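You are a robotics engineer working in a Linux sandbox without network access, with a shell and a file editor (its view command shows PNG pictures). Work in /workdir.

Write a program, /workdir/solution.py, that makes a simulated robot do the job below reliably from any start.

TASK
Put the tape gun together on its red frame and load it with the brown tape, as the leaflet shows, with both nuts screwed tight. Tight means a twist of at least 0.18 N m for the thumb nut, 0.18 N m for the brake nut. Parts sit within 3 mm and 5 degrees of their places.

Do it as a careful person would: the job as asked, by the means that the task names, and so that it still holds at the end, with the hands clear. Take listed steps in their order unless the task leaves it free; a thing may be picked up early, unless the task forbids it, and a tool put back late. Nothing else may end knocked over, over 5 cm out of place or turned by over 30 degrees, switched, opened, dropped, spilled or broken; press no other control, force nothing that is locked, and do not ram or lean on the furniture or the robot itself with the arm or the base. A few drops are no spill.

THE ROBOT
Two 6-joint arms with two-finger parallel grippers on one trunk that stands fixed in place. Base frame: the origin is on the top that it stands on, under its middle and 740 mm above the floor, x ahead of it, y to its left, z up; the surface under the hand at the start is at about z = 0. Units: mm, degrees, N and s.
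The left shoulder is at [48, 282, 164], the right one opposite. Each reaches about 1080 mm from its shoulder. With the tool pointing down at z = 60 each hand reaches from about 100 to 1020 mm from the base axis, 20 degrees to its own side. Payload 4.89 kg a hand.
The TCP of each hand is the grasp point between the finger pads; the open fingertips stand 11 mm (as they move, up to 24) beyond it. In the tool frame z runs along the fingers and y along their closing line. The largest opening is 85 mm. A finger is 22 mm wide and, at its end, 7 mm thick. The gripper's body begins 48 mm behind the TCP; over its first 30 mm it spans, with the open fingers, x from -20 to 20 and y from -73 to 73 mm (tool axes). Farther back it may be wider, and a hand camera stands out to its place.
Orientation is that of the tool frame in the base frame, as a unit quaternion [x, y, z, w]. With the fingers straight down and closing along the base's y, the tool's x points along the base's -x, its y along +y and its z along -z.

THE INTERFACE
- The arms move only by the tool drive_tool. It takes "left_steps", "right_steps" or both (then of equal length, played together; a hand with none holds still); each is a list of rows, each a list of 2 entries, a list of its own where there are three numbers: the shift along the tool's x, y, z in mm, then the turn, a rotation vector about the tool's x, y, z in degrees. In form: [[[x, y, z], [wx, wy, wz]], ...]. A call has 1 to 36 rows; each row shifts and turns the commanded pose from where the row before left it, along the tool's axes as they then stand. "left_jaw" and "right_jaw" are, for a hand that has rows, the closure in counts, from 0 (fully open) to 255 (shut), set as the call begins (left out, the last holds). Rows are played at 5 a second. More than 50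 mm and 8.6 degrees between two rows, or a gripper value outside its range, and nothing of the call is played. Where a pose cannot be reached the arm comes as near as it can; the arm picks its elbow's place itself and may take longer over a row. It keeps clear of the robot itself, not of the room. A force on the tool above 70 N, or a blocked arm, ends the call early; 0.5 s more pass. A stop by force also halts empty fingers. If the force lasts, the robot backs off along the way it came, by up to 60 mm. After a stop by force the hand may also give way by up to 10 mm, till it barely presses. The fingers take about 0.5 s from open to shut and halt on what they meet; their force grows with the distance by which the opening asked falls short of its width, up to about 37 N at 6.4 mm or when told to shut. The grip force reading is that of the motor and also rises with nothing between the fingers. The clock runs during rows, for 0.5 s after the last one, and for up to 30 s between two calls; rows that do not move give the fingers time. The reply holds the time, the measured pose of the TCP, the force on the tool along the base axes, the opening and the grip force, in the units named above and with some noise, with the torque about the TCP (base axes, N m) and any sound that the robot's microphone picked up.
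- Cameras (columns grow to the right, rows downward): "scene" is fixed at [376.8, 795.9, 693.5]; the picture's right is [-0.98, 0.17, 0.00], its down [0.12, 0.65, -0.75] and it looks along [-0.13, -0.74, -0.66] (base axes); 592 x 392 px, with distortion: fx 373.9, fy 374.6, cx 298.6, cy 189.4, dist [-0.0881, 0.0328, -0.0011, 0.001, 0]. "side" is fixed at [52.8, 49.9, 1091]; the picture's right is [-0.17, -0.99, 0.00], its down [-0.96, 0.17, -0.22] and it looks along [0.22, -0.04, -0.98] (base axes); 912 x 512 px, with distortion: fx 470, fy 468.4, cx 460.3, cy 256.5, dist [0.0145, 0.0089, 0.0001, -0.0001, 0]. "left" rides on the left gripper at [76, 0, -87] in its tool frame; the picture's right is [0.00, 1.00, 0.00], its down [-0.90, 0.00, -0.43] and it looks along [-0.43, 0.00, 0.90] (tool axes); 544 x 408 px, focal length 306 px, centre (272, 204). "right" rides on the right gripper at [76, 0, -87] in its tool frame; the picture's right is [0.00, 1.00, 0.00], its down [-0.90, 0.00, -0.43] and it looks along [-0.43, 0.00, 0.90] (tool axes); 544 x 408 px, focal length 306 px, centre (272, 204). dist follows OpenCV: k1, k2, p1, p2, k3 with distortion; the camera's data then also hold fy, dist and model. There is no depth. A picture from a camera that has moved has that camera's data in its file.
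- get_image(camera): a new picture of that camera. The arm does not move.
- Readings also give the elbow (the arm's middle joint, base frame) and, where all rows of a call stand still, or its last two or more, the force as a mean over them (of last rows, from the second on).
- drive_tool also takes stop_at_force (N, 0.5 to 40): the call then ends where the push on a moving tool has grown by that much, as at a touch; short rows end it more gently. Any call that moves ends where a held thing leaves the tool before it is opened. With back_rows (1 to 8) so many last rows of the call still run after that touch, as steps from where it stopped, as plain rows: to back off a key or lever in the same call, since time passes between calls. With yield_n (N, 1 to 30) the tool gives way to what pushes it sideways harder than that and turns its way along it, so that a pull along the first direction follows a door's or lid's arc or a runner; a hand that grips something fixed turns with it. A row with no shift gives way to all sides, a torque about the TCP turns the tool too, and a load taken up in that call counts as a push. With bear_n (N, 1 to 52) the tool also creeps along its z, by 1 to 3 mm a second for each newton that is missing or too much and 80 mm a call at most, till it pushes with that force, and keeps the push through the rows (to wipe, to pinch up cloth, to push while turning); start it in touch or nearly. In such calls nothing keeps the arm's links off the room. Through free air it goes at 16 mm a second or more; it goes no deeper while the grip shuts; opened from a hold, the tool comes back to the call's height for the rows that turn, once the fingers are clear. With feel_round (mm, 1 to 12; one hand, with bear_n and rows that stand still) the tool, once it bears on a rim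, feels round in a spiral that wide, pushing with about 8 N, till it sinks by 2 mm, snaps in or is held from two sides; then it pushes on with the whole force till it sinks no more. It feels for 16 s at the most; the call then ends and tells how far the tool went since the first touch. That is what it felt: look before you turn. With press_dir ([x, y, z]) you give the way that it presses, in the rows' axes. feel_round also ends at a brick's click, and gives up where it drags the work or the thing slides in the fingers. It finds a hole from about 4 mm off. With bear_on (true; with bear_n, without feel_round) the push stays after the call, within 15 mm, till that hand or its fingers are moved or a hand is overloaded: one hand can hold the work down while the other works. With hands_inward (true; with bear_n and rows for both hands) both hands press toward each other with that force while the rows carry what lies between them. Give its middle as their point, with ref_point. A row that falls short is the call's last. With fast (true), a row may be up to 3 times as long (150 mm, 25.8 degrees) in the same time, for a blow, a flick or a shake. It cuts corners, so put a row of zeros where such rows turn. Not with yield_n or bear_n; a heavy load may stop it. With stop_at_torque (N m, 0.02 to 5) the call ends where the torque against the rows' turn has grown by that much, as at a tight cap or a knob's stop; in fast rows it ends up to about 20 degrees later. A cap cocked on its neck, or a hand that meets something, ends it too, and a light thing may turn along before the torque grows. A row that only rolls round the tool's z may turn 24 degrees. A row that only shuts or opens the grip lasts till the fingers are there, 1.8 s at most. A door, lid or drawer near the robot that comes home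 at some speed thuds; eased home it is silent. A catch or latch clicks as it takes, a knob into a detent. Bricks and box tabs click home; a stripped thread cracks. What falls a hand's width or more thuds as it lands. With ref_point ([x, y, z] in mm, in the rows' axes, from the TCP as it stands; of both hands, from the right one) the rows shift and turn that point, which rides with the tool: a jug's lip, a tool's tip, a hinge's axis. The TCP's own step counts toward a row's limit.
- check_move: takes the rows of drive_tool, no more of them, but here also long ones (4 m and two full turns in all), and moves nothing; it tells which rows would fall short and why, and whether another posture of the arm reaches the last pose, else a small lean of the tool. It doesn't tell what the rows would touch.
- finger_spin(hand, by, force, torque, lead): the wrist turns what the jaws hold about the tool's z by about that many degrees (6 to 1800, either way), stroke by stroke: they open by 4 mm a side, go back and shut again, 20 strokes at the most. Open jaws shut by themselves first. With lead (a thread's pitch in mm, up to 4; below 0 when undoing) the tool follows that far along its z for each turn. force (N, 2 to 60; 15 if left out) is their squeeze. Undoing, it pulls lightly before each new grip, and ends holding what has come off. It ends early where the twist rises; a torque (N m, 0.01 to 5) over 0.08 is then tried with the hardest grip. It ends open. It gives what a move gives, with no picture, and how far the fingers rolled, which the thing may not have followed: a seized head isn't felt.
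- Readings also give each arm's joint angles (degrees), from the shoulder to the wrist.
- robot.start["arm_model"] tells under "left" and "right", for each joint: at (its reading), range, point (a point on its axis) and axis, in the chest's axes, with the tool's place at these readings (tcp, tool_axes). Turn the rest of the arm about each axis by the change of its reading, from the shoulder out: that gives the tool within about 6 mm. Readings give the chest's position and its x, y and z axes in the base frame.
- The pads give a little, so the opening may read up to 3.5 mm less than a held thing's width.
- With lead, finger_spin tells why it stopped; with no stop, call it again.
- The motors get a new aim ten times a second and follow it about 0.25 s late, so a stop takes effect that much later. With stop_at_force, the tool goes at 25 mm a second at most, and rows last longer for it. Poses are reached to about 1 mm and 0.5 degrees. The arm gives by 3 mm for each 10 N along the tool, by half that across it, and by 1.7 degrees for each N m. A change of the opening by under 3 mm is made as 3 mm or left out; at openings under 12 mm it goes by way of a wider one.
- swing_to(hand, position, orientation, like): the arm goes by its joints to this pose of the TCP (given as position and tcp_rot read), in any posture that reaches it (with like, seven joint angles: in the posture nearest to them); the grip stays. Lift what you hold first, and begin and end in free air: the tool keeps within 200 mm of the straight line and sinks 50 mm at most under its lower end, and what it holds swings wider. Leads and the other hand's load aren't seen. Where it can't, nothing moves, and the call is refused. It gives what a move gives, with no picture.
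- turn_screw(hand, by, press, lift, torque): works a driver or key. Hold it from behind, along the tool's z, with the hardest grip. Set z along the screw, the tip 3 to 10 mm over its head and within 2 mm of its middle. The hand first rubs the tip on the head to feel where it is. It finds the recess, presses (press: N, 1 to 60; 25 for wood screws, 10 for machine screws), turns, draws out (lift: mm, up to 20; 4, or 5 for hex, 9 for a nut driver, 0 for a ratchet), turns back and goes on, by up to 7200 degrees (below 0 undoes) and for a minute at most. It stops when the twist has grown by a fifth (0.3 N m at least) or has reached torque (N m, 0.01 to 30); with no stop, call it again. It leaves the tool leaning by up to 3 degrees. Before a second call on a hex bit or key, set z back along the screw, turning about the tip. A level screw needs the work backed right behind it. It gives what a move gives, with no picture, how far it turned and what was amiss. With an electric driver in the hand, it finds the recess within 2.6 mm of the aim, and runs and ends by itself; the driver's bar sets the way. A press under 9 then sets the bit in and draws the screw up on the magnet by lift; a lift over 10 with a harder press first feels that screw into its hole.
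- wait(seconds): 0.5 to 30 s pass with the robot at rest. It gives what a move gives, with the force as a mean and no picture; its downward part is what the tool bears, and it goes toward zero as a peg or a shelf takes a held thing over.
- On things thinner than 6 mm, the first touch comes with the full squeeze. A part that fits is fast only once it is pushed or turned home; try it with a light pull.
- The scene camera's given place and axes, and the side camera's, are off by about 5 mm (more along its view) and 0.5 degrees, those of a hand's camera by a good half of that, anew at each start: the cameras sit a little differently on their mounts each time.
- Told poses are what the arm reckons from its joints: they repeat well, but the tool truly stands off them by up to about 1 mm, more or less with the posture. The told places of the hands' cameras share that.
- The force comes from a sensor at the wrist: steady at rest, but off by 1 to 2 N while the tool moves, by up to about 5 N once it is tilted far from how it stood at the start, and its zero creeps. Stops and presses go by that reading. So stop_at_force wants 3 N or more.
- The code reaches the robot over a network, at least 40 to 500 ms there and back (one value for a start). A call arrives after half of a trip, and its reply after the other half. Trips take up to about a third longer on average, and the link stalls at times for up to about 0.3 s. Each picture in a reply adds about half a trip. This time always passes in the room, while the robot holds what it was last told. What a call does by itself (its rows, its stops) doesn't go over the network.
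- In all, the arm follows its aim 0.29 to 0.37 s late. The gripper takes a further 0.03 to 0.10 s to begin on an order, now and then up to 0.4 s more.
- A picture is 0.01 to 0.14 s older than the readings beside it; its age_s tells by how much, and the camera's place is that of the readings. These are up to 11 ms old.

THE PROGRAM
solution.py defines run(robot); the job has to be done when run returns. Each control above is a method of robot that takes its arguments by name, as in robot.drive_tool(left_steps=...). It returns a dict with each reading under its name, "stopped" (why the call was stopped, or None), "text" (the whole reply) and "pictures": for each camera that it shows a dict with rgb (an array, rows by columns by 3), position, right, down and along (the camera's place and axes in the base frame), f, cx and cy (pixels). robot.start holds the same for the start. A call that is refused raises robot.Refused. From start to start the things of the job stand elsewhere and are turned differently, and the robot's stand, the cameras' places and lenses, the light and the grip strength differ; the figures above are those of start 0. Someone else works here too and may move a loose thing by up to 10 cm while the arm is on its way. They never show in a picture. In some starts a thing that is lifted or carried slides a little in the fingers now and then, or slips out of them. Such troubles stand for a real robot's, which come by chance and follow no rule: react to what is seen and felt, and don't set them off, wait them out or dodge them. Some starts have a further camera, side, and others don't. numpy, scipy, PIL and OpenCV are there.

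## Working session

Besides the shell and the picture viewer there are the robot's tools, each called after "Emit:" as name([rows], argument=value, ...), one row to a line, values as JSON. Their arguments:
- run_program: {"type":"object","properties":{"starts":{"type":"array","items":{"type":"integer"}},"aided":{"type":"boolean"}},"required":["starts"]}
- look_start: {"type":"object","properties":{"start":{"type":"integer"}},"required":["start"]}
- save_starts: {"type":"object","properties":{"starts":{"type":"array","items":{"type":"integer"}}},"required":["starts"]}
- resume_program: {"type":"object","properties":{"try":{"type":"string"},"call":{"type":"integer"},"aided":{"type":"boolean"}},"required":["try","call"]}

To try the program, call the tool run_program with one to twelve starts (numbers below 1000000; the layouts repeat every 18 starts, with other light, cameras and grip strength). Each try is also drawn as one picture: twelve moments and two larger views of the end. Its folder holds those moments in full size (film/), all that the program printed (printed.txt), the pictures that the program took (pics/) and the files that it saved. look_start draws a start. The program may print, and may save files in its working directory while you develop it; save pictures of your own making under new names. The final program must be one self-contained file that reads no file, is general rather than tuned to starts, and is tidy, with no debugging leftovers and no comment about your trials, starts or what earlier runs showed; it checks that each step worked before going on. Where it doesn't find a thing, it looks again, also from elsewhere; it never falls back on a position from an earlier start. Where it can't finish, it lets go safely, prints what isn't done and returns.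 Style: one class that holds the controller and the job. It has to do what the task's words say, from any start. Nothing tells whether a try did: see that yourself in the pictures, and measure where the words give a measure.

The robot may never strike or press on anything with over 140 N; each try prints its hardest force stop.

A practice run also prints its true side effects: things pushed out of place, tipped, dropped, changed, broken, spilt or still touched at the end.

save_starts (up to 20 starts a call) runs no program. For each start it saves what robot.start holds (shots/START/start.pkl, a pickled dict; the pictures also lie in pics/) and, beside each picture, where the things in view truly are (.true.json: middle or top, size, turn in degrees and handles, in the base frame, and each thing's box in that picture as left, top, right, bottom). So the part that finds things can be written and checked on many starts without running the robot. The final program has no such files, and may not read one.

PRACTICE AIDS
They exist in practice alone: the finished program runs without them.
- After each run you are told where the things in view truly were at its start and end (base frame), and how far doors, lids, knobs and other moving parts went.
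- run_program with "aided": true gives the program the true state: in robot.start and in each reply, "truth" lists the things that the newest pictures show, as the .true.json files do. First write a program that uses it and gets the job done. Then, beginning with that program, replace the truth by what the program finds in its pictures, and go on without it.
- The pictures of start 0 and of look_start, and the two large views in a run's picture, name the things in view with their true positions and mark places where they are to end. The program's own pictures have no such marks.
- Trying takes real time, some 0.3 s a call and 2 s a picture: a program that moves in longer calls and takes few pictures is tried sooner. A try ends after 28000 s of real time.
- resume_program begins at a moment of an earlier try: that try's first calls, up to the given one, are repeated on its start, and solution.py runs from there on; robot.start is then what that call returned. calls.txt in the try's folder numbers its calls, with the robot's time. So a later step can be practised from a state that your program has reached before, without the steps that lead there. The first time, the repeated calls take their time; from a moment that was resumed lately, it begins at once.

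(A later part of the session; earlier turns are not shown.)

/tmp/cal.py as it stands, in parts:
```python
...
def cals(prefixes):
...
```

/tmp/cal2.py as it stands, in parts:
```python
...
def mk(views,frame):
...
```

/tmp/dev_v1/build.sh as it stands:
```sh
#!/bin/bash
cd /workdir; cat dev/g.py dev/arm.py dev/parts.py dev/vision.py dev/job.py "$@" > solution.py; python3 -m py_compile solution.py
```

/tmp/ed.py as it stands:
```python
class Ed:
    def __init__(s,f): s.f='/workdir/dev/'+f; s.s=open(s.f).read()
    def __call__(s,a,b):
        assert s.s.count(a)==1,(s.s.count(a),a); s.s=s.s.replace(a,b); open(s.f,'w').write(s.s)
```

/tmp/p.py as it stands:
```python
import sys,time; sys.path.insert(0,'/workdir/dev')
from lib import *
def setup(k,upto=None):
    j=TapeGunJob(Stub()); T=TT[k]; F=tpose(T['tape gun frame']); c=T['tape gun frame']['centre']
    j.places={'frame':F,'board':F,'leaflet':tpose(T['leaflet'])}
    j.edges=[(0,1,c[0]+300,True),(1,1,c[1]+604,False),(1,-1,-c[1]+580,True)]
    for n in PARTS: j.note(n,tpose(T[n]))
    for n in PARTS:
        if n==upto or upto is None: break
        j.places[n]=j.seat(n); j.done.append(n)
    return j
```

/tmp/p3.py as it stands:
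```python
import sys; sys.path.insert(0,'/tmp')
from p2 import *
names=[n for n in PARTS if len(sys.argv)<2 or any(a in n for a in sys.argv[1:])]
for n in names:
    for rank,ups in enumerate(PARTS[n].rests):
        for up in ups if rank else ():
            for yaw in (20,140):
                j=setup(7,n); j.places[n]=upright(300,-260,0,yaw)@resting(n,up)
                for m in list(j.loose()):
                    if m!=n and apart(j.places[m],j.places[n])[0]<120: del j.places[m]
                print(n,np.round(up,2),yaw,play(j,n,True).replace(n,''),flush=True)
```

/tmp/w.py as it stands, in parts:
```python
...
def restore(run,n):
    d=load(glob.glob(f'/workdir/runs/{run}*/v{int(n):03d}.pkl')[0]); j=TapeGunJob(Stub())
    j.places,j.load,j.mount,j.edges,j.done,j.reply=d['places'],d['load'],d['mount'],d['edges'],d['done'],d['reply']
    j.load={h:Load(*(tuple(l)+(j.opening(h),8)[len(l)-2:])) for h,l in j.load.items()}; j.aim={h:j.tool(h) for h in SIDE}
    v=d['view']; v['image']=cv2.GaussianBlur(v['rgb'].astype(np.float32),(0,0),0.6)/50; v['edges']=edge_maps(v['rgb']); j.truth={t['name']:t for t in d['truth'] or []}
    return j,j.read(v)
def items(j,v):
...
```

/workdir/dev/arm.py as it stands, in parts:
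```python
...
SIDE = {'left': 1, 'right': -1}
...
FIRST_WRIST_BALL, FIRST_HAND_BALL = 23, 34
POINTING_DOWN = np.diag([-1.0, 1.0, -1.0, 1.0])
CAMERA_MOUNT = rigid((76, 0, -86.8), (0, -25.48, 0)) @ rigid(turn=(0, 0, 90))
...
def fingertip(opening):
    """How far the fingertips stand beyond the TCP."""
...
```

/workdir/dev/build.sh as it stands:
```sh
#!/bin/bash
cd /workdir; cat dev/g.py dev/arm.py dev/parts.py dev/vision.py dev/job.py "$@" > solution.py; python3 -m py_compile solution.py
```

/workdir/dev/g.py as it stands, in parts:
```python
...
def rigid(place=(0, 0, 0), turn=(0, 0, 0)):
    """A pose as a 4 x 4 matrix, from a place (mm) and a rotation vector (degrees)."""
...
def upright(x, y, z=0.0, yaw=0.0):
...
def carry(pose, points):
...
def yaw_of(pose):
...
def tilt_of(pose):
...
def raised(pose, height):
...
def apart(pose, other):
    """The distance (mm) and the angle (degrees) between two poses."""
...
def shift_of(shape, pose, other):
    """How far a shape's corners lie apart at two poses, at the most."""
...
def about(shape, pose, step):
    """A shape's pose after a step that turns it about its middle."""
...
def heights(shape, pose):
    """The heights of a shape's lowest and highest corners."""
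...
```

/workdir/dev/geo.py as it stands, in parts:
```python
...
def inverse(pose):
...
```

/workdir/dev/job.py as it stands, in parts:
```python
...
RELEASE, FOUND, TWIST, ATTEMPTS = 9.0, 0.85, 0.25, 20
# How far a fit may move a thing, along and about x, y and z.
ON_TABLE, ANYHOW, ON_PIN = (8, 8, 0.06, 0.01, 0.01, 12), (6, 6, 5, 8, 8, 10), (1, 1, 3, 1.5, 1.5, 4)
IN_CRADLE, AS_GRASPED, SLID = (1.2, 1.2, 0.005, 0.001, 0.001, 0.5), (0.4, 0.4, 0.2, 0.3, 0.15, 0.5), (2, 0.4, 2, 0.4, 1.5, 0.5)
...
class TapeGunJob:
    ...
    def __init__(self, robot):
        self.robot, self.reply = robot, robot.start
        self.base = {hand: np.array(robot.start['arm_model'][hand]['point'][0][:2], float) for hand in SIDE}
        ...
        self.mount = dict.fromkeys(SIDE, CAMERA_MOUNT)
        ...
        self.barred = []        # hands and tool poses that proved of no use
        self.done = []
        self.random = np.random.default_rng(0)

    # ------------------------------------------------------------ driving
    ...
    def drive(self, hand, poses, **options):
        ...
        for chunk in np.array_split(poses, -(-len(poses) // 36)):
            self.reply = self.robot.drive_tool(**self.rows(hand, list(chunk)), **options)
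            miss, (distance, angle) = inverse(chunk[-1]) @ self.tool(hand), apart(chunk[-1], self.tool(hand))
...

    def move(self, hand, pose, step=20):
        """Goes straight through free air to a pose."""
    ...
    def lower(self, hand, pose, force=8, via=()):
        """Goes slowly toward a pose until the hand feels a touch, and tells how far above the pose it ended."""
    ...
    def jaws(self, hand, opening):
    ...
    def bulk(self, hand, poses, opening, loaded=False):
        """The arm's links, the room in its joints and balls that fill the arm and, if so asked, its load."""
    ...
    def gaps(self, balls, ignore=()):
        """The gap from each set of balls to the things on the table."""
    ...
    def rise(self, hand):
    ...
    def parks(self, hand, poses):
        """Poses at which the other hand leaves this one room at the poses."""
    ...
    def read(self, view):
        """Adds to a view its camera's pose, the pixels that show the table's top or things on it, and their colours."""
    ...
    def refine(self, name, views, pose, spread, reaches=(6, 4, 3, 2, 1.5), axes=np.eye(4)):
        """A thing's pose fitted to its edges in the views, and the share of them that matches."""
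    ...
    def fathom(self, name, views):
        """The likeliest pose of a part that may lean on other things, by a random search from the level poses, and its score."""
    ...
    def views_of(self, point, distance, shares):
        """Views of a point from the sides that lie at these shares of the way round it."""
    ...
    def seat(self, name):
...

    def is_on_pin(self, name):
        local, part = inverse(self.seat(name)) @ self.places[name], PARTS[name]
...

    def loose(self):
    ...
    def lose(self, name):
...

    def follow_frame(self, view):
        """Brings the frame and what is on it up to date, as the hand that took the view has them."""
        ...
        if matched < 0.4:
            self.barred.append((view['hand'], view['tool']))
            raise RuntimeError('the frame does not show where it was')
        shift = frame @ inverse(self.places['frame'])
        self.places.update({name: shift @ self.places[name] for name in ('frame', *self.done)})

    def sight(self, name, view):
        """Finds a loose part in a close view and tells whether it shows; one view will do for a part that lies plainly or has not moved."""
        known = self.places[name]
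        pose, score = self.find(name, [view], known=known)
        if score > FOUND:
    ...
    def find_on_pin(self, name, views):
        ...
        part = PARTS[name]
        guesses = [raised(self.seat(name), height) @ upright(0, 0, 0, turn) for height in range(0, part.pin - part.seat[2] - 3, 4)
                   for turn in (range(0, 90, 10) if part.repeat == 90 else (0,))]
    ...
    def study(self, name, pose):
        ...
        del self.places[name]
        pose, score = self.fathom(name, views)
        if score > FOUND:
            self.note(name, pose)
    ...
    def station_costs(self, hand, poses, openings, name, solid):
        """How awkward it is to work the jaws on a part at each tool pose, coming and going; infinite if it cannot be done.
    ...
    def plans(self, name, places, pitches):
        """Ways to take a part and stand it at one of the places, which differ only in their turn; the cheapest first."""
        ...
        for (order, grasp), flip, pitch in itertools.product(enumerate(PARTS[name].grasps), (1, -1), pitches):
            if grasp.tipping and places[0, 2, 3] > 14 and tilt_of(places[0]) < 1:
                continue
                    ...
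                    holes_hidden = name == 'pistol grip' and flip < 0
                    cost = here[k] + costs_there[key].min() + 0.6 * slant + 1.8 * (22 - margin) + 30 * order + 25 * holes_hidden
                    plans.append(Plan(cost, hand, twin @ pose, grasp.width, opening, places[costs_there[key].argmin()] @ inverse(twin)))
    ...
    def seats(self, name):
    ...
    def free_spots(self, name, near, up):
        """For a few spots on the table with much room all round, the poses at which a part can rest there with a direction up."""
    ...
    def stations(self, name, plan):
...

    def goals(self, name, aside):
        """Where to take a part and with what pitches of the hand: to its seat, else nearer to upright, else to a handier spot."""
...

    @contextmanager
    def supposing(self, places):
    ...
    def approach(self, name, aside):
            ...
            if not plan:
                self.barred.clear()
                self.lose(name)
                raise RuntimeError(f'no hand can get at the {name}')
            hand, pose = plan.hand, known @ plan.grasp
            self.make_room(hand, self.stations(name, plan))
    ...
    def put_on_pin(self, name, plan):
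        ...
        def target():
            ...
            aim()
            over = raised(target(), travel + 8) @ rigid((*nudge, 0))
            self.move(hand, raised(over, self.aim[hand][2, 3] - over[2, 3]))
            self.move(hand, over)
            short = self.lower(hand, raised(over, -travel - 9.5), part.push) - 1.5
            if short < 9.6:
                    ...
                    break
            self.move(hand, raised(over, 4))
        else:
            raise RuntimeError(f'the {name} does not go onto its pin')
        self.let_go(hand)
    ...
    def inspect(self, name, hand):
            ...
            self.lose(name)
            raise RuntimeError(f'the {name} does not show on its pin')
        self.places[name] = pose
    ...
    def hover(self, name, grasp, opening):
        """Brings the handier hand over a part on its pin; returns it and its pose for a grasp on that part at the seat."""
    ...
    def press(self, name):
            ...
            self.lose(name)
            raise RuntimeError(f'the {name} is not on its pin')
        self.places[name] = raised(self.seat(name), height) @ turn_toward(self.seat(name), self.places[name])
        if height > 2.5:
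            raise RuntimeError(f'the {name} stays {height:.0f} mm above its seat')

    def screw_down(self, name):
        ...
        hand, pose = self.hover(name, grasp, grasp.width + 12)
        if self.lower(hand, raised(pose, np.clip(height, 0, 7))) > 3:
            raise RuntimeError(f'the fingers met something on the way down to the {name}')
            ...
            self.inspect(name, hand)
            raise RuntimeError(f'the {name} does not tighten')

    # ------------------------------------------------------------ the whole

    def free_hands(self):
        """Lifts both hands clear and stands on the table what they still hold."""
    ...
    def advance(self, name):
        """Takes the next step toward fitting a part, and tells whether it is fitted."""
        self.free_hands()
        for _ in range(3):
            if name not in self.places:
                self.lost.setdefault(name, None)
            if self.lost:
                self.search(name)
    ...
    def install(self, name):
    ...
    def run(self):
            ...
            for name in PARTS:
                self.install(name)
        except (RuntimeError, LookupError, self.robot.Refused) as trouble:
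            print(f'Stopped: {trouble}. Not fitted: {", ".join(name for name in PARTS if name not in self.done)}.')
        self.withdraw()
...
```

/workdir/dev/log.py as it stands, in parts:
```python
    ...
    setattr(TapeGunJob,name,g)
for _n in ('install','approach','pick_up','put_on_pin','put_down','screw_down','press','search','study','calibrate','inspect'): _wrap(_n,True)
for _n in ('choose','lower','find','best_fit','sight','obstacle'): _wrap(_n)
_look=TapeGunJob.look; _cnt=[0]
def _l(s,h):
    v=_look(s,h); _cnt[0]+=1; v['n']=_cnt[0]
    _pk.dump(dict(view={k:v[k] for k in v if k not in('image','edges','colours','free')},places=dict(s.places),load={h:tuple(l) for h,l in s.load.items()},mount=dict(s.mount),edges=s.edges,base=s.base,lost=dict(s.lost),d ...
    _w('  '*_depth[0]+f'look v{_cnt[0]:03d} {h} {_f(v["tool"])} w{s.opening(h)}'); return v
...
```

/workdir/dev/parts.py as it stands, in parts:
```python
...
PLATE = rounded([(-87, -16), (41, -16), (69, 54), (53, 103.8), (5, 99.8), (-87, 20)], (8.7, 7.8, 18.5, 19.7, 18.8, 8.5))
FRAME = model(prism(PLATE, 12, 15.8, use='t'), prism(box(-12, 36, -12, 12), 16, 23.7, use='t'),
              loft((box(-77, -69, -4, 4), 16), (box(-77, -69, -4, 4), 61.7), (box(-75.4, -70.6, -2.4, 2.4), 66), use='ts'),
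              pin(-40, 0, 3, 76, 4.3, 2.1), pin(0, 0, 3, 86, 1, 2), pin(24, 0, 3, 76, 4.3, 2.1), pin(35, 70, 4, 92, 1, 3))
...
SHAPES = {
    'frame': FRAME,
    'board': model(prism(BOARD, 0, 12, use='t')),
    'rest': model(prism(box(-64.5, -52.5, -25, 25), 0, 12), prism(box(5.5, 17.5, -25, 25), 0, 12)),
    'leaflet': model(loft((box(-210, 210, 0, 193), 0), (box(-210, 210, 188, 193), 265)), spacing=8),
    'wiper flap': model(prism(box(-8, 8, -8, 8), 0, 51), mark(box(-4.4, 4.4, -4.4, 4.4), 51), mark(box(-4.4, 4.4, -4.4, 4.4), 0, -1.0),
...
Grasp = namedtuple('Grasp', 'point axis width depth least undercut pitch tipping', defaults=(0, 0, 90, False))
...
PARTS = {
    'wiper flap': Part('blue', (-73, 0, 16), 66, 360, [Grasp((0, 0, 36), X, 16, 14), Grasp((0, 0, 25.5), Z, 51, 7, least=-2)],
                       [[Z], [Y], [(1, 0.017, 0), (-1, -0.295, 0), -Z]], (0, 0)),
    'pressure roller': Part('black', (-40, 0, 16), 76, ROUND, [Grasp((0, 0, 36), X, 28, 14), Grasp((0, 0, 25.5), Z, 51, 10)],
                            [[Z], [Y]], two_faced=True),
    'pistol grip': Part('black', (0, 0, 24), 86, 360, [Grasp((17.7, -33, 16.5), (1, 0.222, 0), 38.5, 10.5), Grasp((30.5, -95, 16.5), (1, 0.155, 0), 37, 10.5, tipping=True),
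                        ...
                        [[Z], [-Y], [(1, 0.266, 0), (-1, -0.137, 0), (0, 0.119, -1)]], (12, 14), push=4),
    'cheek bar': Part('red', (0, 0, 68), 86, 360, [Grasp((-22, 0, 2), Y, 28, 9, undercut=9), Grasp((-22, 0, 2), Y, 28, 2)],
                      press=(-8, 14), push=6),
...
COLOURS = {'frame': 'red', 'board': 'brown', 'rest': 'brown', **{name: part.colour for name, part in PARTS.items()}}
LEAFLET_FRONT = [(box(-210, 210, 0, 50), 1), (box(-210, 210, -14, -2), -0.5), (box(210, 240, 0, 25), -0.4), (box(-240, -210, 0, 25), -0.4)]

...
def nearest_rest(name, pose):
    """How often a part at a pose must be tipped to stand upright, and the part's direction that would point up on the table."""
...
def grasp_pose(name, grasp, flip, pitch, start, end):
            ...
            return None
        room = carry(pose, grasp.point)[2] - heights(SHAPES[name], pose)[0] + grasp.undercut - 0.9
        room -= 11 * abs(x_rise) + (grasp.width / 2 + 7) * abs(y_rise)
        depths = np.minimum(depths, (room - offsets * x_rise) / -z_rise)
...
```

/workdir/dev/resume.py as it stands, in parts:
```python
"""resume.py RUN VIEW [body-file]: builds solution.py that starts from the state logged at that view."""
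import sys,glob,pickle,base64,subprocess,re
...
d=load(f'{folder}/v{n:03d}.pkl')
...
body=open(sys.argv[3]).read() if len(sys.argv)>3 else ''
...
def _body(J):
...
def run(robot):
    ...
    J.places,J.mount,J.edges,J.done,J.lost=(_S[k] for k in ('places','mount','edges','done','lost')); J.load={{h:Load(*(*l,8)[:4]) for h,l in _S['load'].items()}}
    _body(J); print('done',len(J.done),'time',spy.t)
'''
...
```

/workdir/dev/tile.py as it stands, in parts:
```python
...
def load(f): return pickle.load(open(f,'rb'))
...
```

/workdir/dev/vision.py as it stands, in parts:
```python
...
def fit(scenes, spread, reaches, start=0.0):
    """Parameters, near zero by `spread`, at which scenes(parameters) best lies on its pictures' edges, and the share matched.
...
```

```bash
cd /workdir; python3 - <<'E'
import sys; sys.path.insert(0,'/tmp')
from ed import Ed
p=Ed('parts.py')
p('''[Grasp((-22, 0, 2), Y, 28, 9, undercut=9), Grasp((-22, 0, 2), Y, 28, 2)],''',
  '''[Grasp((x, 0, 2), Y, 28, 9, undercut=undercut, tipping=x < -50)
                                                    for x in (-22, 12, -65) for undercut in (9, 0)],''')
p('''        room = carry(pose, grasp.point)[2] - heights(SHAPES[name], pose)[0] + grasp.undercut - 0.9
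''','''        room = carry(pose, grasp.point)[2] - max(heights(SHAPES[name], pose)[0] - grasp.undercut, 0) - 0.9
''')
p('''LEAFLET_FRONT =''','''BLADE = Grasp((-3.8, 40.8, 44), (1, 0.355, 0), 3, 6)    # squares the flap, which has play on its post
LEAFLET_FRONT =''')
e=Ed('job.py')
s=open('/workdir/dev/job.py').read()
a=s.index('    def goals('); b=s.index('    @contextmanager')
e(s[a:b],'''    def spots(self, name, up):
        """Sets of places on the table for a part with a direction up, each with pitches of the hand to try; upright hands first."""
        spots = self.free_spots(name, self.places[name][:3, 3], up)
        return [(places, pitches) for pitches in ((0,), (-15, 15, -30, 30, -45, 45, -60, 60)) for places in spots]

    def goals(self, name, aside):
        """Where to take a part and with what pitches of the hand: to its seat, else nearer to upright."""
        rank, present_up = nearest_rest(name, self.places[name])
        if not aside:
            yield self.seats(name), (0,)
            yield self.seats(name), (-12, 12, -24, 24)
        for up in [*itertools.chain(*PARTS[name].rests[:rank]), *[present_up] * aside]:
            yield from self.spots(name, up)

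    def first_plan(self, name, goals):
        for places, pitches in goals:
            for plan in self.plans(name, places, pitches)[:20]:
                if self.parks(plan.hand, self.stations(name, plan)):
                    return plan
        return None

    def detour(self, name):
        """A plan that only turns or shifts a part on the table, so that it can be taken onward from there."""
        spots = self.spots(name, nearest_rest(name, self.places[name])[1])
        for places, pitches in (spot for spot in spots if self.first_plan(name, [spot])):
            for place in self.random.permutation(places)[:8]:
                plan = self.first_plan(name, [(place[None], pitches)])
                with self.supposing({**self.places, name: place}):
                    if plan and self.first_plan(name, self.goals(name, aside=False)):
                        return plan
        return None

    def choose(self, name, aside=False):
        return self.first_plan(name, self.goals(name, aside)) or self.detour(name)

''')
e('''                self.barred.clear()
                self.lose(name)
                raise RuntimeError(f'no hand can get at the {name}')''','''                self.barred.clear()
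                self.places.pop('rest', None)   # it may have been pushed away
                self.lose(name)
                raise RuntimeError(f'no hand can get at the {name}')''')
e("if grasp.tipping and places[0, 2, 3] > 14 and tilt_of(places[0]) < 1:","if grasp.tipping and apart(places[0], self.seat(name))[0] < 5:")
e("1.8 * (22 - margin) + 30 * order + 25 * holes_hidden","1.8 * (22 - margin) + 30 * order ** 0.5 + 25 * holes_hidden")
# the frame
e('''    def follow_frame(self, view):''','''    def move_frame(self, frame):
        shift = frame @ inverse(self.places['frame'])
        self.places.update({name: shift @ self.places[name] for name in ('frame', *self.done)})

    def study_frame(self):
        """Looks from three sides at the frame, which may have been jolted out of its cradle."""
        cradle = self.places['board']
        views = self.views_of(carry(cradle, (-10, 30, 45)), 260, (0.2, 0.5, 0.8))
        starts = [self.places['frame'], *(about(FRAME, cradle, rigid(*step)) for step in self.random.normal(0, 3, (12, 2, 3)))]
        level = self.refine('frame', views, cradle, IN_CRADLE)
        fits = [self.refine('frame', views, start, ANYHOW, (10, 8, 6, 4, 8, 6, 4, 3, 2, 1.5)) for start in starts]
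        frame, matched = max([(level[0], level[1] + 0.04), *fits], key=lambda item: item[1])
        if matched < 0.4:
            raise RuntimeError('the frame does not show')
        self.move_frame(frame)
        self.frame_in_doubt = False

    def follow_frame(self, view):''')
e('''            self.barred.append((view['hand'], view['tool']))
            raise RuntimeError('the frame does not show where it was')
        shift = frame @ inverse(self.places['frame'])
        self.places.update({name: shift @ self.places[name] for name in ('frame', *self.done)})
''','''            self.barred.append((view['hand'], view['tool']))
            raise self.misfit('the frame does not show where it was')
        self.move_frame(frame)

    def misfit(self, text):
        """A setback that calls for a new look at the frame."""
        self.frame_in_doubt = True
        return RuntimeError(text)
''')
e('''        self.done = []
''','''        self.done = []
        self.frame_in_doubt = False
''')
e('''    def is_on_pin(self, name):''','''    def up_pins(self, pose, height):
        """A pose, moved along the frame's pins."""
        return rigid(height * self.places['frame'][:3, 2]) @ pose

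    def is_on_pin(self, name):''')
e("guesses = [raised(self.seat(name), height) @ upright(0, 0, 0, turn) for","guesses = [self.seat(name) @ upright(0, 0, height, turn) for")
e("over = raised(target(), travel + 8) @ rigid((*nudge, 0))","over = self.up_pins(target(), travel + 8) @ rigid((*nudge, 0))")
e("self.lower(hand, raised(over, -travel - 9.5), part.push)","self.lower(hand, self.up_pins(over, -travel - 9.5), part.push)")
e("self.move(hand, raised(over, 4))","self.move(hand, self.up_pins(over, 4))")
e("raise RuntimeError(f'the {name} does not go onto its pin')","raise self.misfit(f'the {name} does not go onto its pin')")
e("raise RuntimeError(f'the {name} does not show on its pin')","raise self.misfit(f'the {name} does not show on its pin')")
e("raise RuntimeError(f'the {name} is not on its pin')","raise self.misfit(f'the {name} is not on its pin')")
e("raise RuntimeError(f'the {name} stays {height:.0f} mm above its seat')","raise self.misfit(f'the {name} stays {height:.0f} mm above its seat')")
e("raise RuntimeError(f'the {name} does not tighten')","raise self.misfit(f'the {name} does not tighten')")
e("self.places[name] = raised(self.seat(name), height) @ turn_toward","self.places[name] = self.up_pins(self.seat(name), height) @ turn_toward")
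e("self.lower(hand, raised(pose, np.clip(height, 0, 7)))","self.lower(hand, self.up_pins(pose, np.clip(height, 0, 7)))")
e('''        self.free_hands()
        for _ in range(3):
            if name not in self.places:''','''        self.free_hands()
        if self.frame_in_doubt:
            self.study_frame()
        for _ in range(3):
            if name not in self.places:''')
e('''    # ------------------------------------------------------------ the whole
''','''    def square_flap(self):
        """Sees that the flap stands square on its post; if it does not, a pinch on its blade turns it."""
        name = 'wiper flap'
        for _ in range(4):
            with suppress(RuntimeError, self.robot.Refused):
                views = self.views_of(carry(self.seat(name), BLADE.point), 230, (0.3, 0.7))
                self.follow_frame(views[-1])
                guesses = [self.seat(name) @ upright(0, 0, 0, turn) for turn in (-5, 0, 5)]
                pose = max((self.refine(name, views, guess, ON_POST) for guess in guesses), key=lambda item: item[1])[0]
                if abs(yaw_of(inverse(self.seat(name)) @ pose)) < 3.2:
                    return
                hand, pose = self.hover(name, BLADE, 24)
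                if self.lower(hand, pose) < 3:
                    self.jaws(hand, 0)
                    self.jaws(hand, 24)
                self.rise(hand)
        print('The wiper flap may stand a little askew.')

    # ------------------------------------------------------------ the whole
''')
e("ON_TABLE, ANYHOW, ON_PIN = (8, 8, 0.06, 0.01, 0.01, 12), (6, 6, 5, 8, 8, 10), (1, 1, 3, 1.5, 1.5, 4)",
  "ON_TABLE, ANYHOW, ON_PIN, ON_POST = (8, 8, 0.06, 0.01, 0.01, 12), (6, 6, 5, 8, 8, 10), (1, 1, 3, 1.5, 1.5, 4), (1, 1, 0.3, 0.3, 0.3, 4)")
e('''                self.install(name)
''','''                self.install(name)
            self.square_flap()
''')
e('''        pose, score = self.fathom(name, views)
        if score > FOUND:''','''        pose, score = self.fathom(name, views)
        if score > 1.15 * FOUND:''')
l=Ed('log.py')
l("'calibrate','inspect')","'calibrate','inspect','study_frame','square_flap')")
l("'find','best_fit'","'find','fathom','detour','move_frame','best_fit'")
l("done=list(s.done),","done=list(s.done),lifted=set(s.lifted),")
r=Ed('resume.py')
r("    _body(J); print","    J.lifted=set({list(d.get('lifted',['cheek bar']))})\n    _body(J); print")
E
sed -i "s/^    v=d\['view'\]/    j.lifted=d.get('lifted',set()); j.base=d.get('base',j.base); v=d['view']/" /tmp/w.py; sed -i 's/| grep -v "best_fit/| grep -v "move_frame\\|best_fit/' /tmp/lg.sh
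dev/build.sh dev/log.py && (timeout 570 python3 /tmp/p2.py > /tmp/p2.out & timeout 570 python3 /tmp/p3.py > /tmp/p3.out; wait); cat /tmp/p2.out; cut -c1-210 /tmp/p3.out
```

```text
0 |cheek bar r c34 p0/-0>0/-0 w28 o22
1 |wiper flap l c58 p-30/-0>-30/-0 w16 o22 ->[171. -19.] |cheek bar r c29 p0/-0>0/-0 w28 o22 |brake disc l c29 p0/-0>0/-0 w32 o22
2 |brake disc l c0 p0/-0>-0/0 w32 o22 ->[280. 120.] |pistol grip r c36 p0/-0>0/-0 w38.5 o22 |cheek bar l c32 p0/-0>0/-0 w28 o22 |thumb nut l c31 p0/-0>0/-0 w28 o22
3 |cheek bar r c29 p0/-0>0/-0 w28 o22 |brake disc l c32 p0/-0>0/-0 w32 o22
4 |cheek bar l c29 p0/-0>0/-0 w28 o22 |brake nut l c37 p0/-0>0/-0 w36 o22
5 |tape hub l c6 p0/-0>0/0 w27 o22 ->[160. -40.] |pistol grip r c28 p0/-0>0/-0 w38.5 o22 |cheek bar r c29 p0/-0>0/-0 w28 o22 |thumb nut r c44 p-24/-0>-24/-0 w28 o22 2s
6 |wiper flap r c28 p0/-0>0/-0 w16 o22 |cheek bar r c28 p0/-0>0/-0 w28 o22 |tape hub l c56 p-12/-0>-12/-0 w55.6 o22 |brake disc l c38 p0/-0>0/-0 w32 o22 |brake nut l c45 p-24/-0>-24/-0 w36 o22
7 |pistol grip r c35 p0/-0>0/-0 w38.5 o22 |cheek bar r c30 p0/-0>0/-0 w28 o22
8 |pressure roller r c35 p-12/-0>-12/-0 w28 o22 2s |cheek bar l c29 p0/-0>0/-0 w28 o22
9 |wiper flap r c29 p0/-0>0/-0 w16 o22 |cheek bar r c29 p0/-0>0/-0 w28 o22
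10 |cheek bar l c30 p0/-0>0/-0 w28 o22 |brake nut l c35 p0/-0>0/-0 w36 o22
11 |wiper flap r c28 p0/-0>0/-0 w16 o22 |pressure roller r c20 p-12/-0>-12/-0 w28 o22 3s |pistol grip r c28 p0/-0>0/-0 w38.5 o22 |cheek bar l c29 p0/-0>0/-0 w28 o22
12 |thumb nut l c0 p0/-0>0/0 w28 o22 ->[200. -40.] |cheek bar r c29 p0/-0>0/-0 w28 o22 |brake nut l c32 p0/-0>0/-0 w36 o22
13 |wiper flap l c33 p0/-0>0/-0 w16 o22 |tape hub l c5 p0/-0>0/0 w27 o22 ->[160. 120.]
14 |wiper flap r c30 p0/-0>0/-0 w16 o22 |cheek bar r c30 p0/-0>0/-0 w28 o22 |brake disc l c42 p0/-0>0/-0 w32 o22
15 |wiper flap r c58 p12/-0>12/-0 w16 o22 |cheek bar l c30 p0/-0>0/-0 w28 o22
16 |cheek bar l c29 p0/-0>0/-0 w28 o22
17 |brake disc r c0 p0/-0>0/-0 w32 o22 ->[ 200. -120.] |pistol grip r c39 p0/-0>0/-0 w38.5 o22 |cheek bar r c30 p0/-0>0/-0 w28 o22
wiper flap [0. 1. 0.] 20  | r c69 p-30/-0>60/-0 w16 o22 ->[ 275. -221.] | l c28 p-0/-0>0/-0 w16 o22
wiper flap [0. 1. 0.] 140  | l c18 p0/-0>0/-0 w16 o22 ->[ 268. -178.] 2s | r c44 p-45/-0>45/-0 w16 o22 ->[ 259. -206.] | l c25 p-0/-0>0/-0 w16 o22
wiper flap [1. 0. 0.] 20  | l c60 p-44/0>45/0 w51 o22 ->[ 320. -255.] | r c74 p-30/-0>60/-0 w16 o22 ->[ 299. -246.] | l c25 p-0/-0>0/-0 w16 o22
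wiper flap [1. 0. 0.] 140  | l c100 p-29/0>60/0 w51 o22 ->[ 255. -193.] | l c15 p0/-0>0/-0 w16 o22 ->[ 268. -178.] 2s | r c44 p-45/-0>45/-0 w16 o22 ->[ 259. -206.] | l c25 p-0/-0>0/-0 w16 o22
wiper flap [-1.  -0.3  0. ] 20  | r c96 p-46/-0>60/-0 w51 o22 ->[ 305. -207.] | l c20 p0/-0>0/-0 w16 o22 ->[ 268. -178.] | r c44 p-45/-0>45/-0 w16 o22 ->[ 259. -206.] | l c25 p-0/-0>0/-0 w16 o22
wiper flap [-1.  -0.3  0. ] 140  | l c37 p0/-0>-0/-0 w51 o22 ->[ 318. -273.] | r c94 p-46/-0>60/-0 w51 o22 ->[ 320. -305.] | l c36 p-45/-0>45/-0 w16 o22 ->[ 298. -280.] | l c25 p-0/-0>0/-0 w16 o22
wiper flap [-0. -0. -1.] 20  | r c58 p-30/-0>60/-0 w16 o22 ->[ 287. -175.] | l c48 p45/-0>-45/-0 w16 o22 ->[ 291. -219.] | l c28 p0/-0>0/-0 w16 o22
wiper flap [-0. -0. -1.] 140  | l c8 p-0/-0>-0/-0 w16 o22 ->[ 269. -181.] | l c49 p45/-0>-45/-0 w16 o22 ->[ 287. -175.] | l c48 p45/-0>-45/-0 w16 o22 ->[ 291. -219.] | l c28 p0/-0>0/-0 w16 o22
pressure roller [0. 1. 0.] 20  | l c30 p-43/21>45/-0 w28 o22 ->[ 280. -200.] 3s | l c14 p-0/-0>0/0 w28 o22
pressure roller [0. 1. 0.] 140  | r c52 p43/21>-45/0 w28 o22 ->[ 280. -200.] 2s | l c14 p-0/0>0/-0 w28 o22
pistol grip [-0. -1. -0.] 20  | l c50 p-44/17>45/-0 w38.5 o22 ->[156. 116.] | l c19 p0/-0>0/-0 w38.5 o22
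pistol grip [-0. -1. -0.] 140  | l c86 p-44/12>45/-0 w37 o22 ->[ 263. -245.] | l c22 p0/-0>0/-0 w38.5 o22
pistol grip [1.  0.3 0. ] 20  | r c62 p0/-0>0/-0 w30 o22 ->[176. 136.] | r c85 p-45/-0>60/-0 w30 o22 ->[169.  92.] | r c54 p-44/17>45/-0 w38.5 o22 ->[136.  28.] | r c36 p0/-0>0/-0 w38.5 o22
pistol grip [1.  0.3 0. ] 140  | l c99 p-45/-0>60/-0 w30 o22 ->[170.  78.] | l c53 p-44/17>45/-0 w38.5 o22 ->[116. 116.] | l c20 p0/-0>0/-0 w38.5 o22
pistol grip [-1.  -0.1  0. ] 20  | l c85 p22/-0>-60/-0 w30 o22 ->[198. 110.] | r c59 p-44/17>45/-0 w38.5 o22 ->[176.  68.] | r c21 p0/-0>0/-0 w38.5 o22
pistol grip [-1.  -0.1  0. ] 140  | r c82 p37/-0>-45/-0 w30 o22 ->[209.  52.] | r c53 p-44/17>45/-0 w38.5 o22 ->[176.  28.] | r c21 p0/-0>0/-0 w38.5 o22
pistol grip [ 0.   0.1 -1. ] 20  | l c67 p-37/-1>59/17 w37 o22 ->[209.  52.] | r c53 p-44/17>45/-0 w38.5 o22 ->[176.  28.] | r c21 p0/-0>0/-0 w38.5 o22
pistol grip [ 0.   0.1 -1. ] 140  | l c7 p0/-1>-0/-1 w38.5 o22 ->[ 368. -294.] | r c71 p-37/-1>59/17 w37 o22 ->[ 386. -293.] | l c62 p-44/17>45/-0 w38.5 o22 ->[ 346. -300.] | r c21 p0/-0>0/-0 w38.5 o22
thumb nut [0. 1. 0.] 20  | r c80 p-30/-0>60/0 w28 o22 ->[ 320. -280.] | l c21 p-0/0>0/-0 w28 o22
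thumb nut [0. 1. 0.] 140  | r c49 p43/21>-45/0 w28 o22 ->[ 320. -280.] | l c21 p0/-0>0/-0 w28 o22
thumb nut [-0. -0. -1.] 20  | l c35 p-45/0>45/-0 w28 o22 ->[ 313. -276.] 2s | r c124 p-30/-0>60/-0 w28 o11 ->[ 320. -280.] | l c21 p0/-0>0/-0 w28 o22
thumb nut [-0. -0. -1.] 140  | l c35 p-45/-0>45/-0 w28 o22 ->[ 313. -276.] 2s | r c124 p-30/-0>60/-0 w28 o11 ->[ 320. -280.] | l c21 p0/-0>0/-0 w28 o22
tape hub [1.  1.  0.5] 20  | l c69 p26/0>-45/0 w55.6 o22 ->[ 320. -240.] | l c5 p0/0>0/-0 w27 o22
tape hub [1.  1.  0.5] 140  | l c72 p-47/-0>24/-0 w55.6 o22
parcel tape [0. 1. 0.] 20  | r c92 p66/-0>-24/-0 w11.5 o22
parcel tape [0. 1. 0.] 140  | r c75 p66/0>-24/-0 w11.5 o22
brake disc [0. 1. 0.] 20  | l c37 p-45/0>45/0 w32 o22 ->[ 320. -240.] 2s | l c23 p-0/-0>0/0 w32 o22
brake disc [0. 1. 0.] 140  | r c33 p45/-0>-45/-0 w32 o22 ->[ 320. -280.] 2s | l c23 p0/-0>0/-0 w32 o22
brake nut [0. 1. 0.] 20  | r c49 p-29/-17>60/-0 w36 o22 ->[ 320. -240.] | l c19 p-0/-0>0/-0 w36 o22
brake nut [0. 1. 0.] 140  | r c33 p45/-0>-45/-0 w36 o22 ->[ 320. -280.] 2s | l c19 p0/-0>0/-0 w36 o22
brake nut [-0. -0. -1.] 20  | l c29 p-45/0>45/0 w36 o22 ->[ 328. -242.] 2s | l c31 p-45/0>45/0 w36 o22 ->[ 320. -240.] | l c19 p-0/-0>0/-0 w36 o22
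brake nut [-0. -0. -1.] 140  | l c30 p45/-0>-45/-0 w36 o22 ->[ 316. -273.] 2s | r c51 p-29/-17>60/-0 w36 o22 ->[ 320. -280.] | l c19 p-0/-0>0/-0 w36 o22
```

```bash
cd /workdir; cat > /tmp/q4.py <<'E'
import sys; sys.path.insert(0,'/tmp')
from cal import *
from cal2 import mk
for run,h,frame,views in cals(['018_start52']):
    if h=='right':
        sc=mk(views,frame); v=0
        for s in (.01,.01,.3,.3): v,m=fit(sc,[3, 3, 4, 0.4, 0.4, 0.4, 5, 5, 0.1, 2] + [s] * 3 * len(views),(10,8,6,4,3,2,1.5,1.5),v)
        open('/tmp/body.py','w').write(f'''
_b0=_body
def _body(J):
    J.mount['right']=CAMERA_MOUNT@rigid({v[:3].tolist()},{v[3:6].tolist()}); _b0(J)
''')
E
python3 /tmp/q4.py; python3 dev/resume.py 018_start52 93 /tmp/body.py
```

```text
try 018_start52 call 582
```

Emit:
resume_program(try="018_start52", call=582, aided=true)

```text
start 52: the program ran to its end; ended at 2161 s after 379 calls; force stops 0; side effects: none; picture: runs/020_start52/film.png
truly, at the start (base frame, mm): wiper flap middle [376.0, 32.0, 26.0], turned -84.0 degrees; pressure roller middle [376.0, 248.0, 26.0], turned 118.0 degrees; pistol grip middle [150.0, 265.0, 22.0], turned -145.0 degrees; cheek bar middle [311.0, 125.0, 14.0], turned -85.0 degrees; tape hub middle [110.0, -250.0, 26.0], turned -98.0 degrees; parcel tape middle [393.0, -381.0, 24.0], turned 143.0 degrees; brake disc middle [197.0, -67.0, 5.0], turned -99.0 degrees; thumb nut middle [160.0, 27.0, 8.0], turned -173.0 degrees; brake nut middle [116.0, -117.0, 8.0], turned -158.0 degrees; leaflet middle [525.0, -71.0, 133.0], turned -90.0 degrees; rib rest middle [311.0, 125.0, 6.0], turned 5.0 degrees; tape gun frame middle [331.0, -98.0, 52.0], turned -90.0 degrees
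truly, at the end (base frame, mm): wiper flap middle [329.0, -47.0, 42.0], turned -114.0 degrees; pressure roller middle [295.0, -68.0, 44.0], turned 94.0 degrees; pistol grip middle [222.0, -102.0, 52.0], turned -114.0 degrees; cheek bar middle [290.0, -83.0, 73.0], turned -114.0 degrees; tape hub middle [110.0, -250.0, 26.0], turned -98.0 degrees; parcel tape middle [393.0, -381.0, 24.0], turned 143.0 degrees; brake disc middle [197.0, -67.0, 5.0], turned -99.0 degrees; thumb nut middle [281.0, -105.0, 83.0], turned 106.0 degrees; brake nut middle [116.0, -117.0, 8.0], turned -158.0 degrees
Fitting the cheek bar: the cheek bar does not go onto its pin.
Fitting the thumb nut: the frame does not show where it was.
Fitting the thumb nut: the frame does not show.
Fitting the thumb nut: the frame does not show.
Fitting the thumb nut: the frame does not show.
Fitting the thumb nut: the frame does not show.
Fitting the thumb nut: the frame does not show.
Fitting the thumb nut: the frame does not show.
Fitting the thumb nut: the frame does not show.
Fitting the thumb nut: the frame does not show.
Fitting the thumb nut: the frame does not show.
Fitting the thumb nut: the frame does not show.
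Fitting the thumb nut: the frame does not show.
Fitting the thumb nut: the frame does not show.
Fitting the thumb nut: the frame does not show.
Fitting the thumb nut: the frame does not show.
Fitting the thumb nut: the frame does not show.
Fitting the thumb nut: the frame does not show.
Fitting the thumb nut: the frame does not show.
Fitting the thumb nut: the frame does not show.
Stopped: the thumb nut could not be fitted. Not fitted: thumb nut, tape hub, parcel tape, brake disc, brake nut.
done 4 time 2161.0
```

```bash
cd /workdir; ls runs | tail -3; cut -c1-150 runs/020_start52/log.txt | grep -v "best_fit\| find \|choose\|obstacle\|approach\|in hand" | head -64 | sed 's/stopped in row/row/; s/drive_tool //'
```

```text
019_start57
019_start58
020_start52
 582     0 install cheek bar ...
 583  1158   put_down right [4] ...
 586  1168    ! right [319.7, 278.5, 24.6] F[-0.8, -0.6, 0.8] w27.9 row 10 (right hand): touch
 586  1168     lower right <320.0 278.1 20.2 y-89.9 t0.4> -> 4.38
 596  1188     look v001 right <319.7 278.3 101.8 y89.9 t0.2> w84.9
 596  1188     sight cheek bar view -> True
 596  1188   pick_up cheek bar Plan(33 right w28 o50 at<283.2 -87.1 91.3 y89.1 t0.0>) ...
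 600  1198     lower right <319.3 280.9 24.5 y90.1 t0.4> -> 0.66
 604  1203     look v002 right <319.8 280.8 46.8 y90.4 t0.5> w27.9
 604  1203   put_on_pin cheek bar Plan(33 right w28 o50 at<283.2 -87.1 91.3 y89.1 t0.0>) ...
 609  1213     look v003 right <282.8 -87.5 138.6 y89.4 t0.5> w27.9
 609  1213     move_frame <282.8 -107.2 -0.0 y-91.1 t0.0> -> None
 612  1218    ! right [283.2, -85.4, 114.9] F[0.0, -0.2, -0.1] w27.9 row 4 (right hand): touch
 612  1218     lower right <283.2 -85.8 91.4 y89.0 t0.6> 6 -> 23.49
 615  1220     look v004 right <282.9 -86.0 122.9 y89.0 t0.3> w27.9
 615  1220     move_frame <282.4 -107.5 -0.0 y-90.7 t0.0> -> None
 618  1225    ! right [282.8, -86.4, 114.5] F[0.1, 0.0, -0.4] w27.9 row 4 (right hand): touch
 618  1225     lower right <282.7 -86.3 91.5 y89.4 t0.8> 6 -> 23.02
 621  1227     look v005 right <282.8 -86.2 123.3 y89.5 t0.8> w27.9
 621  1227     move_frame <282.6 -107.3 -0.0 y-90.7 t0.0> -> None
 624  1231    ! right [282.8, -87.9, 114.4] F[-0.1, 0.0, 0.9] w27.9 row 4 (right hand): touch
 624  1231     lower right <282.9 -87.9 91.5 y89.4 t1.0> 6 -> 22.94
 627  1234     look v006 right <282.9 -88.2 123.7 y89.5 t1.2> w27.9
 627  1234     move_frame <282.6 -107.5 -0.0 y-90.6 t0.0> -> None
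 630  1238    ! right [283.5, -84.8, 114.4] F[-0.5, -0.3, 0.2] w27.9 row 4 (right hand): touch
 630  1238     lower right <282.9 -84.8 91.5 y89.5 t1.2> 6 -> 22.87
 631  1239   put_on_pin cheek bar Plan(33 right w28 o50 at<283.2 -87.1 91.3 y89.1 t0.0>) RAISED the cheek bar does not go onto its pin
 632  1241   put_down right [4] ...
 635  1251    ! right [319.7, 278.2, 24.8] F[-1.0, -1.5, 2.9] w27.9 row 10 (right hand): touch
 635  1251     lower right <320.0 277.6 21.0 y90.1 t1.2> -> 3.76
 639  1258   study_frame  ...
 645  1271     look v007 left <338.1 -80.6 210.4 y-139.7 t15.0> w84.9
 649  1279     look v008 left <377.5 -147.1 193.5 y-40.1 t22.0> w84.9
 653  1286     look v009 left <357.5 -29.5 192.4 y60.0 t22.1> w84.9
 653  1286     move_frame <281.8 -106.6 4.1 y-90.9 t2.5> -> None
 661  1308     look v010 right <318.6 277.1 101.4 y90.3 t1.5> w85.2
 661  1308     sight cheek bar view -> True
 661  1308   pick_up cheek bar Plan(32 right w28 o50 at<285.8 -83.4 95.8 y89.1 t2.2>) ...
 665  1319     lower right <319.3 278.6 24.8 y90.5 t1.5> -> -0.06
 669  1324     look v011 right <319.6 278.6 46.8 y90.8 t1.5> w27.9
 669  1324   put_on_pin cheek bar Plan(32 right w28 o50 at<285.8 -83.4 95.8 y89.1 t2.2>) ...
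 673  1333     look v012 right <284.9 -83.6 141.4 y89.4 t1.8> w27.9
 673  1333     move_frame <281.6 -107.7 4.1 y-90.7 t2.5> -> None
 676  1339     lower right <285.3 -84.5 94.8 y89.5 t2.1> 6 -> 1.11
 679  1344   put_on_pin cheek bar Plan(32 right w28 o50 at<285.8 -83.4 95.8 y89.1 t2.2>) -> -0.39
 679  1344   inspect cheek bar right ...
 682  1347     look v013 right <285.9 -84.1 125.6 y89.4 t2.3> w85.2
 682  1347     move_frame <281.8 -107.3 4.1 y-91.1 t2.5> -> None
 682  1347   inspect cheek bar right -> 0.44
 682  1347 install thumb nut ...
 686  1353     look v014 right <161.4 29.0 101.9 y58.9 t2.3> w85.2
 686  1353     sight thumb nut view -> True
 686  1353   pick_up thumb nut Plan(22 right w28 o50 at<286.2 -105.1 103.6 y43.9 t4.6>) ...
 690  1364     lower right <160.1 27.5 27.6 y58.6 t2.2> -> 0.34
 694  1369     look v015 right <159.9 27.0 50.6 y58.9 t2.3> w27.6
 694  1369   put_on_pin thumb nut Plan(22 right w28 o50 at<286.2 -105.1 103.6 y43.9 t4.6>) ...
 698  1376     look v016 right <285.7 -105.7 144.2 y43.9 t4.6> w27.6
 698  1376     move_frame <281.8 -107.4 4.1 y-91.1 t2.5> -> None
 701  1381    ! right [286.0, -105.4, 109.4] F[0.2, -0.3, 0.2] w27.6 row 8 (right hand): touch
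 701  1381     lower right <286.0 -105.2 102.5 y44.0 t4.7> 8 -> 6.85
 704  1386   put_on_pin thumb nut Plan(22 right w28 o50 at<286.2 -105.1 103.6 y43.9 t4.6>) -> 5.35
 704  1386   inspect thumb nut right ...
 707  1389     look v017 right <288.1 -103.9 140.5 y43.9 t4.9> w85.2
 707  1389     move_frame <281.3 -107.6 4.1 y-91.1 t2.5> -> None
```

View /workdir/runs/020_start52/film.png

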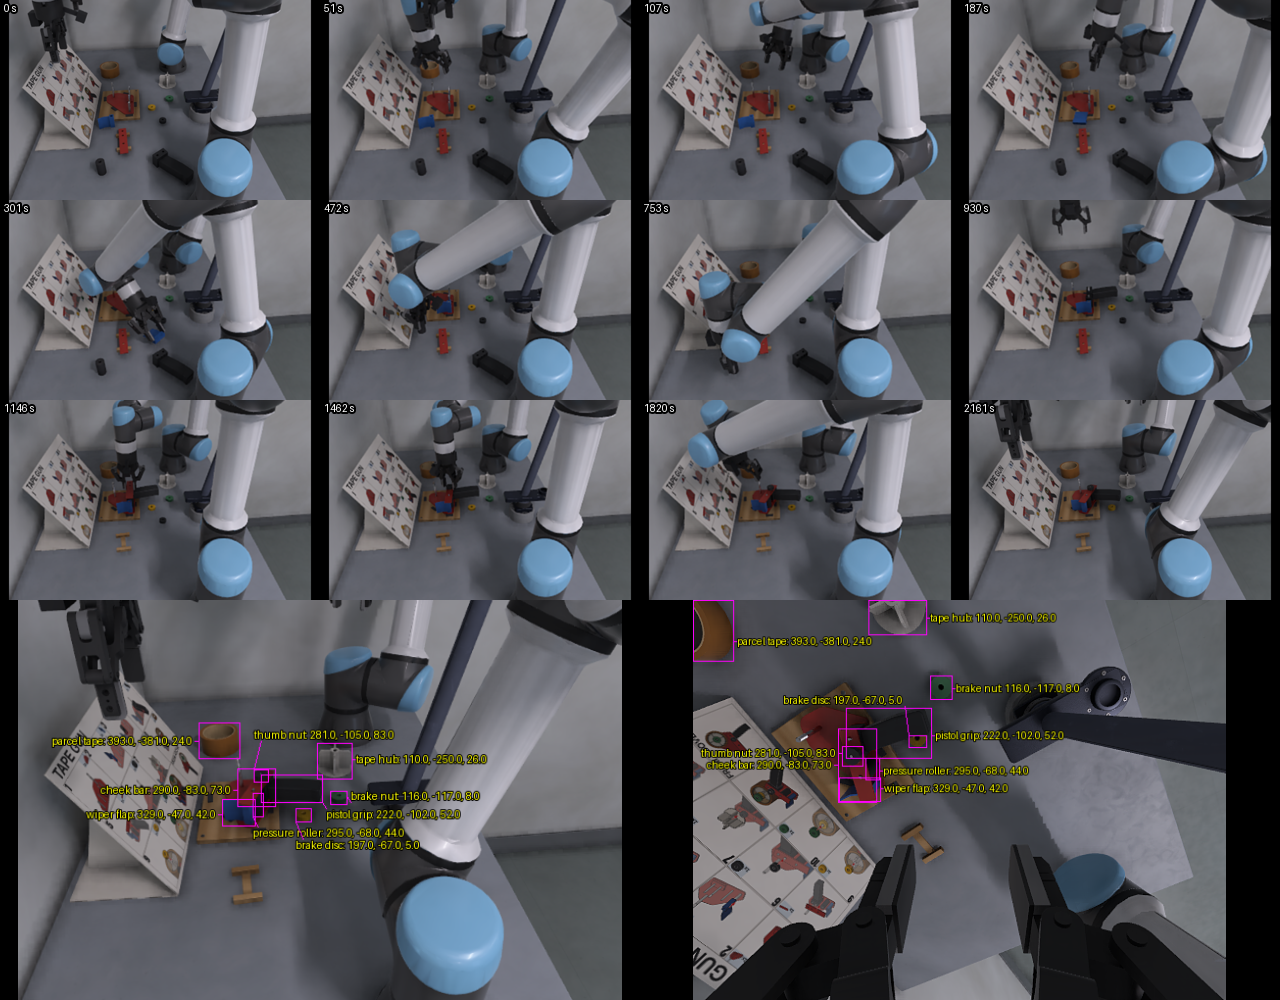

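```bash
cd /workdir; cut -c1-150 runs/020_start52/log.txt | grep "finger_spin\|screw_down" | head -8; cat > /tmp/q5.py <<'E'
import sys; sys.path.insert(0,'/tmp')
from p import *
np.set_printoptions(precision=1,suppress=True,linewidth=200)
for folder in sorted(glob.glob('/workdir/runs/019*')+glob.glob('/workdir/runs/017*')):
    S=[]
    for f in sorted(glob.glob(folder+'/v*.pkl'))[19:]:
        P=load(f)['places']; S.append(shift_of(FRAME,P['frame'],P['board']))
    print(folder[-11:],round(max(S),1),end='; ')
print()
from matplotlib.path import Path
E
sed -i '$d' /tmp/q5.py; cat >> /tmp/q5.py <<'E'
pts=[(x,y) for x in range(-60,61,10) for y in range(0,100,10) if cv2.pointPolygonTest(PLATE.astype(np.float32),(x,y),True)>9]
for upto in ('wiper flap','cheek bar','tape hub','parcel tape','brake nut'):
    j=setup(16,upto); good={}
    for n in j.loose(): del j.places[n]
    for x,y in pts:
        poses=np.array([j.places['frame']@upright(x,y,16+fingertip(0)+1.5,yaw)@POINTING_DOWN for yaw in range(-180,180,15)])
        c=np.min([j.station_costs(h,poses,(0,0),'board',solid=False) for h in SIDE],0)
        balls=j.bulk('left',poses,0)[2][:,FIRST_HAND_BALL:]
        g=j.gaps(balls,('frame','board'))
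        if np.isfinite(c).any(): good[x,y]=round(float(g[np.isfinite(c)].max()),1)
    print(upto,len(good),sorted(good.items(),key=lambda i:-i[1])[:6])
E
python3 /tmp/q5.py
```

```text
 707  1389   screw_down thumb nut ...
 715  1462    ! finger_spin right [285.0, -105.2, 108.3] F[0.1, 0.1, 0.0] w41.7 fingers rolled: 1080.0
 716  1524    ! finger_spin right [284.2, -104.2, 105.1] F[0.5, -0.7, -0.2] w41.7 fingers rolled: 900.0
 717  1558    ! finger_spin right [281.7, -103.5, 105.0] F[0.7, -0.4, 0.3] w41.7 fingers rolled: 226.0 / stopped: the twist at the wrist rose to the t
017_start43 2.7; 017_start44 2.5; 017_start47 2.6; 017_start48 3.1; 017_start49 1.5; 017_start50 2.0; 017_start51 1.9; 017_start52 3.4; 019_start53 3.0; 019_start54 2.7; 019_start55 2.1; 019_start56 2.3; 019_start57 2.5; 019_start58 1.9; 
wiper flap 41 [((-60, 30), 40.0), ((-50, 30), 40.0), ((-50, 40), 40.0), ((-40, 20), 40.0), ((-40, 30), 40.0), ((-40, 40), 40.0)]
cheek bar 29 [((10, 90), 30.0), ((20, 90), 30.0), ((0, 80), 29.0), ((10, 80), 28.0), ((-10, 70), 26.0), ((0, 70), 24.7)]
tape hub 27 [((10, 90), 30.0), ((20, 90), 27.5), ((0, 80), 24.0), ((-10, 70), 14.9), ((0, 70), 14.0), ((-20, 50), 11.0)]
parcel tape 6 [((-30, 40), 5.6), ((-30, 50), 5.2), ((-20, 40), 4.5), ((-20, 50), 3.5), ((-10, 40), 2.5), ((-20, 60), 1.5)]
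brake nut 0 []
```

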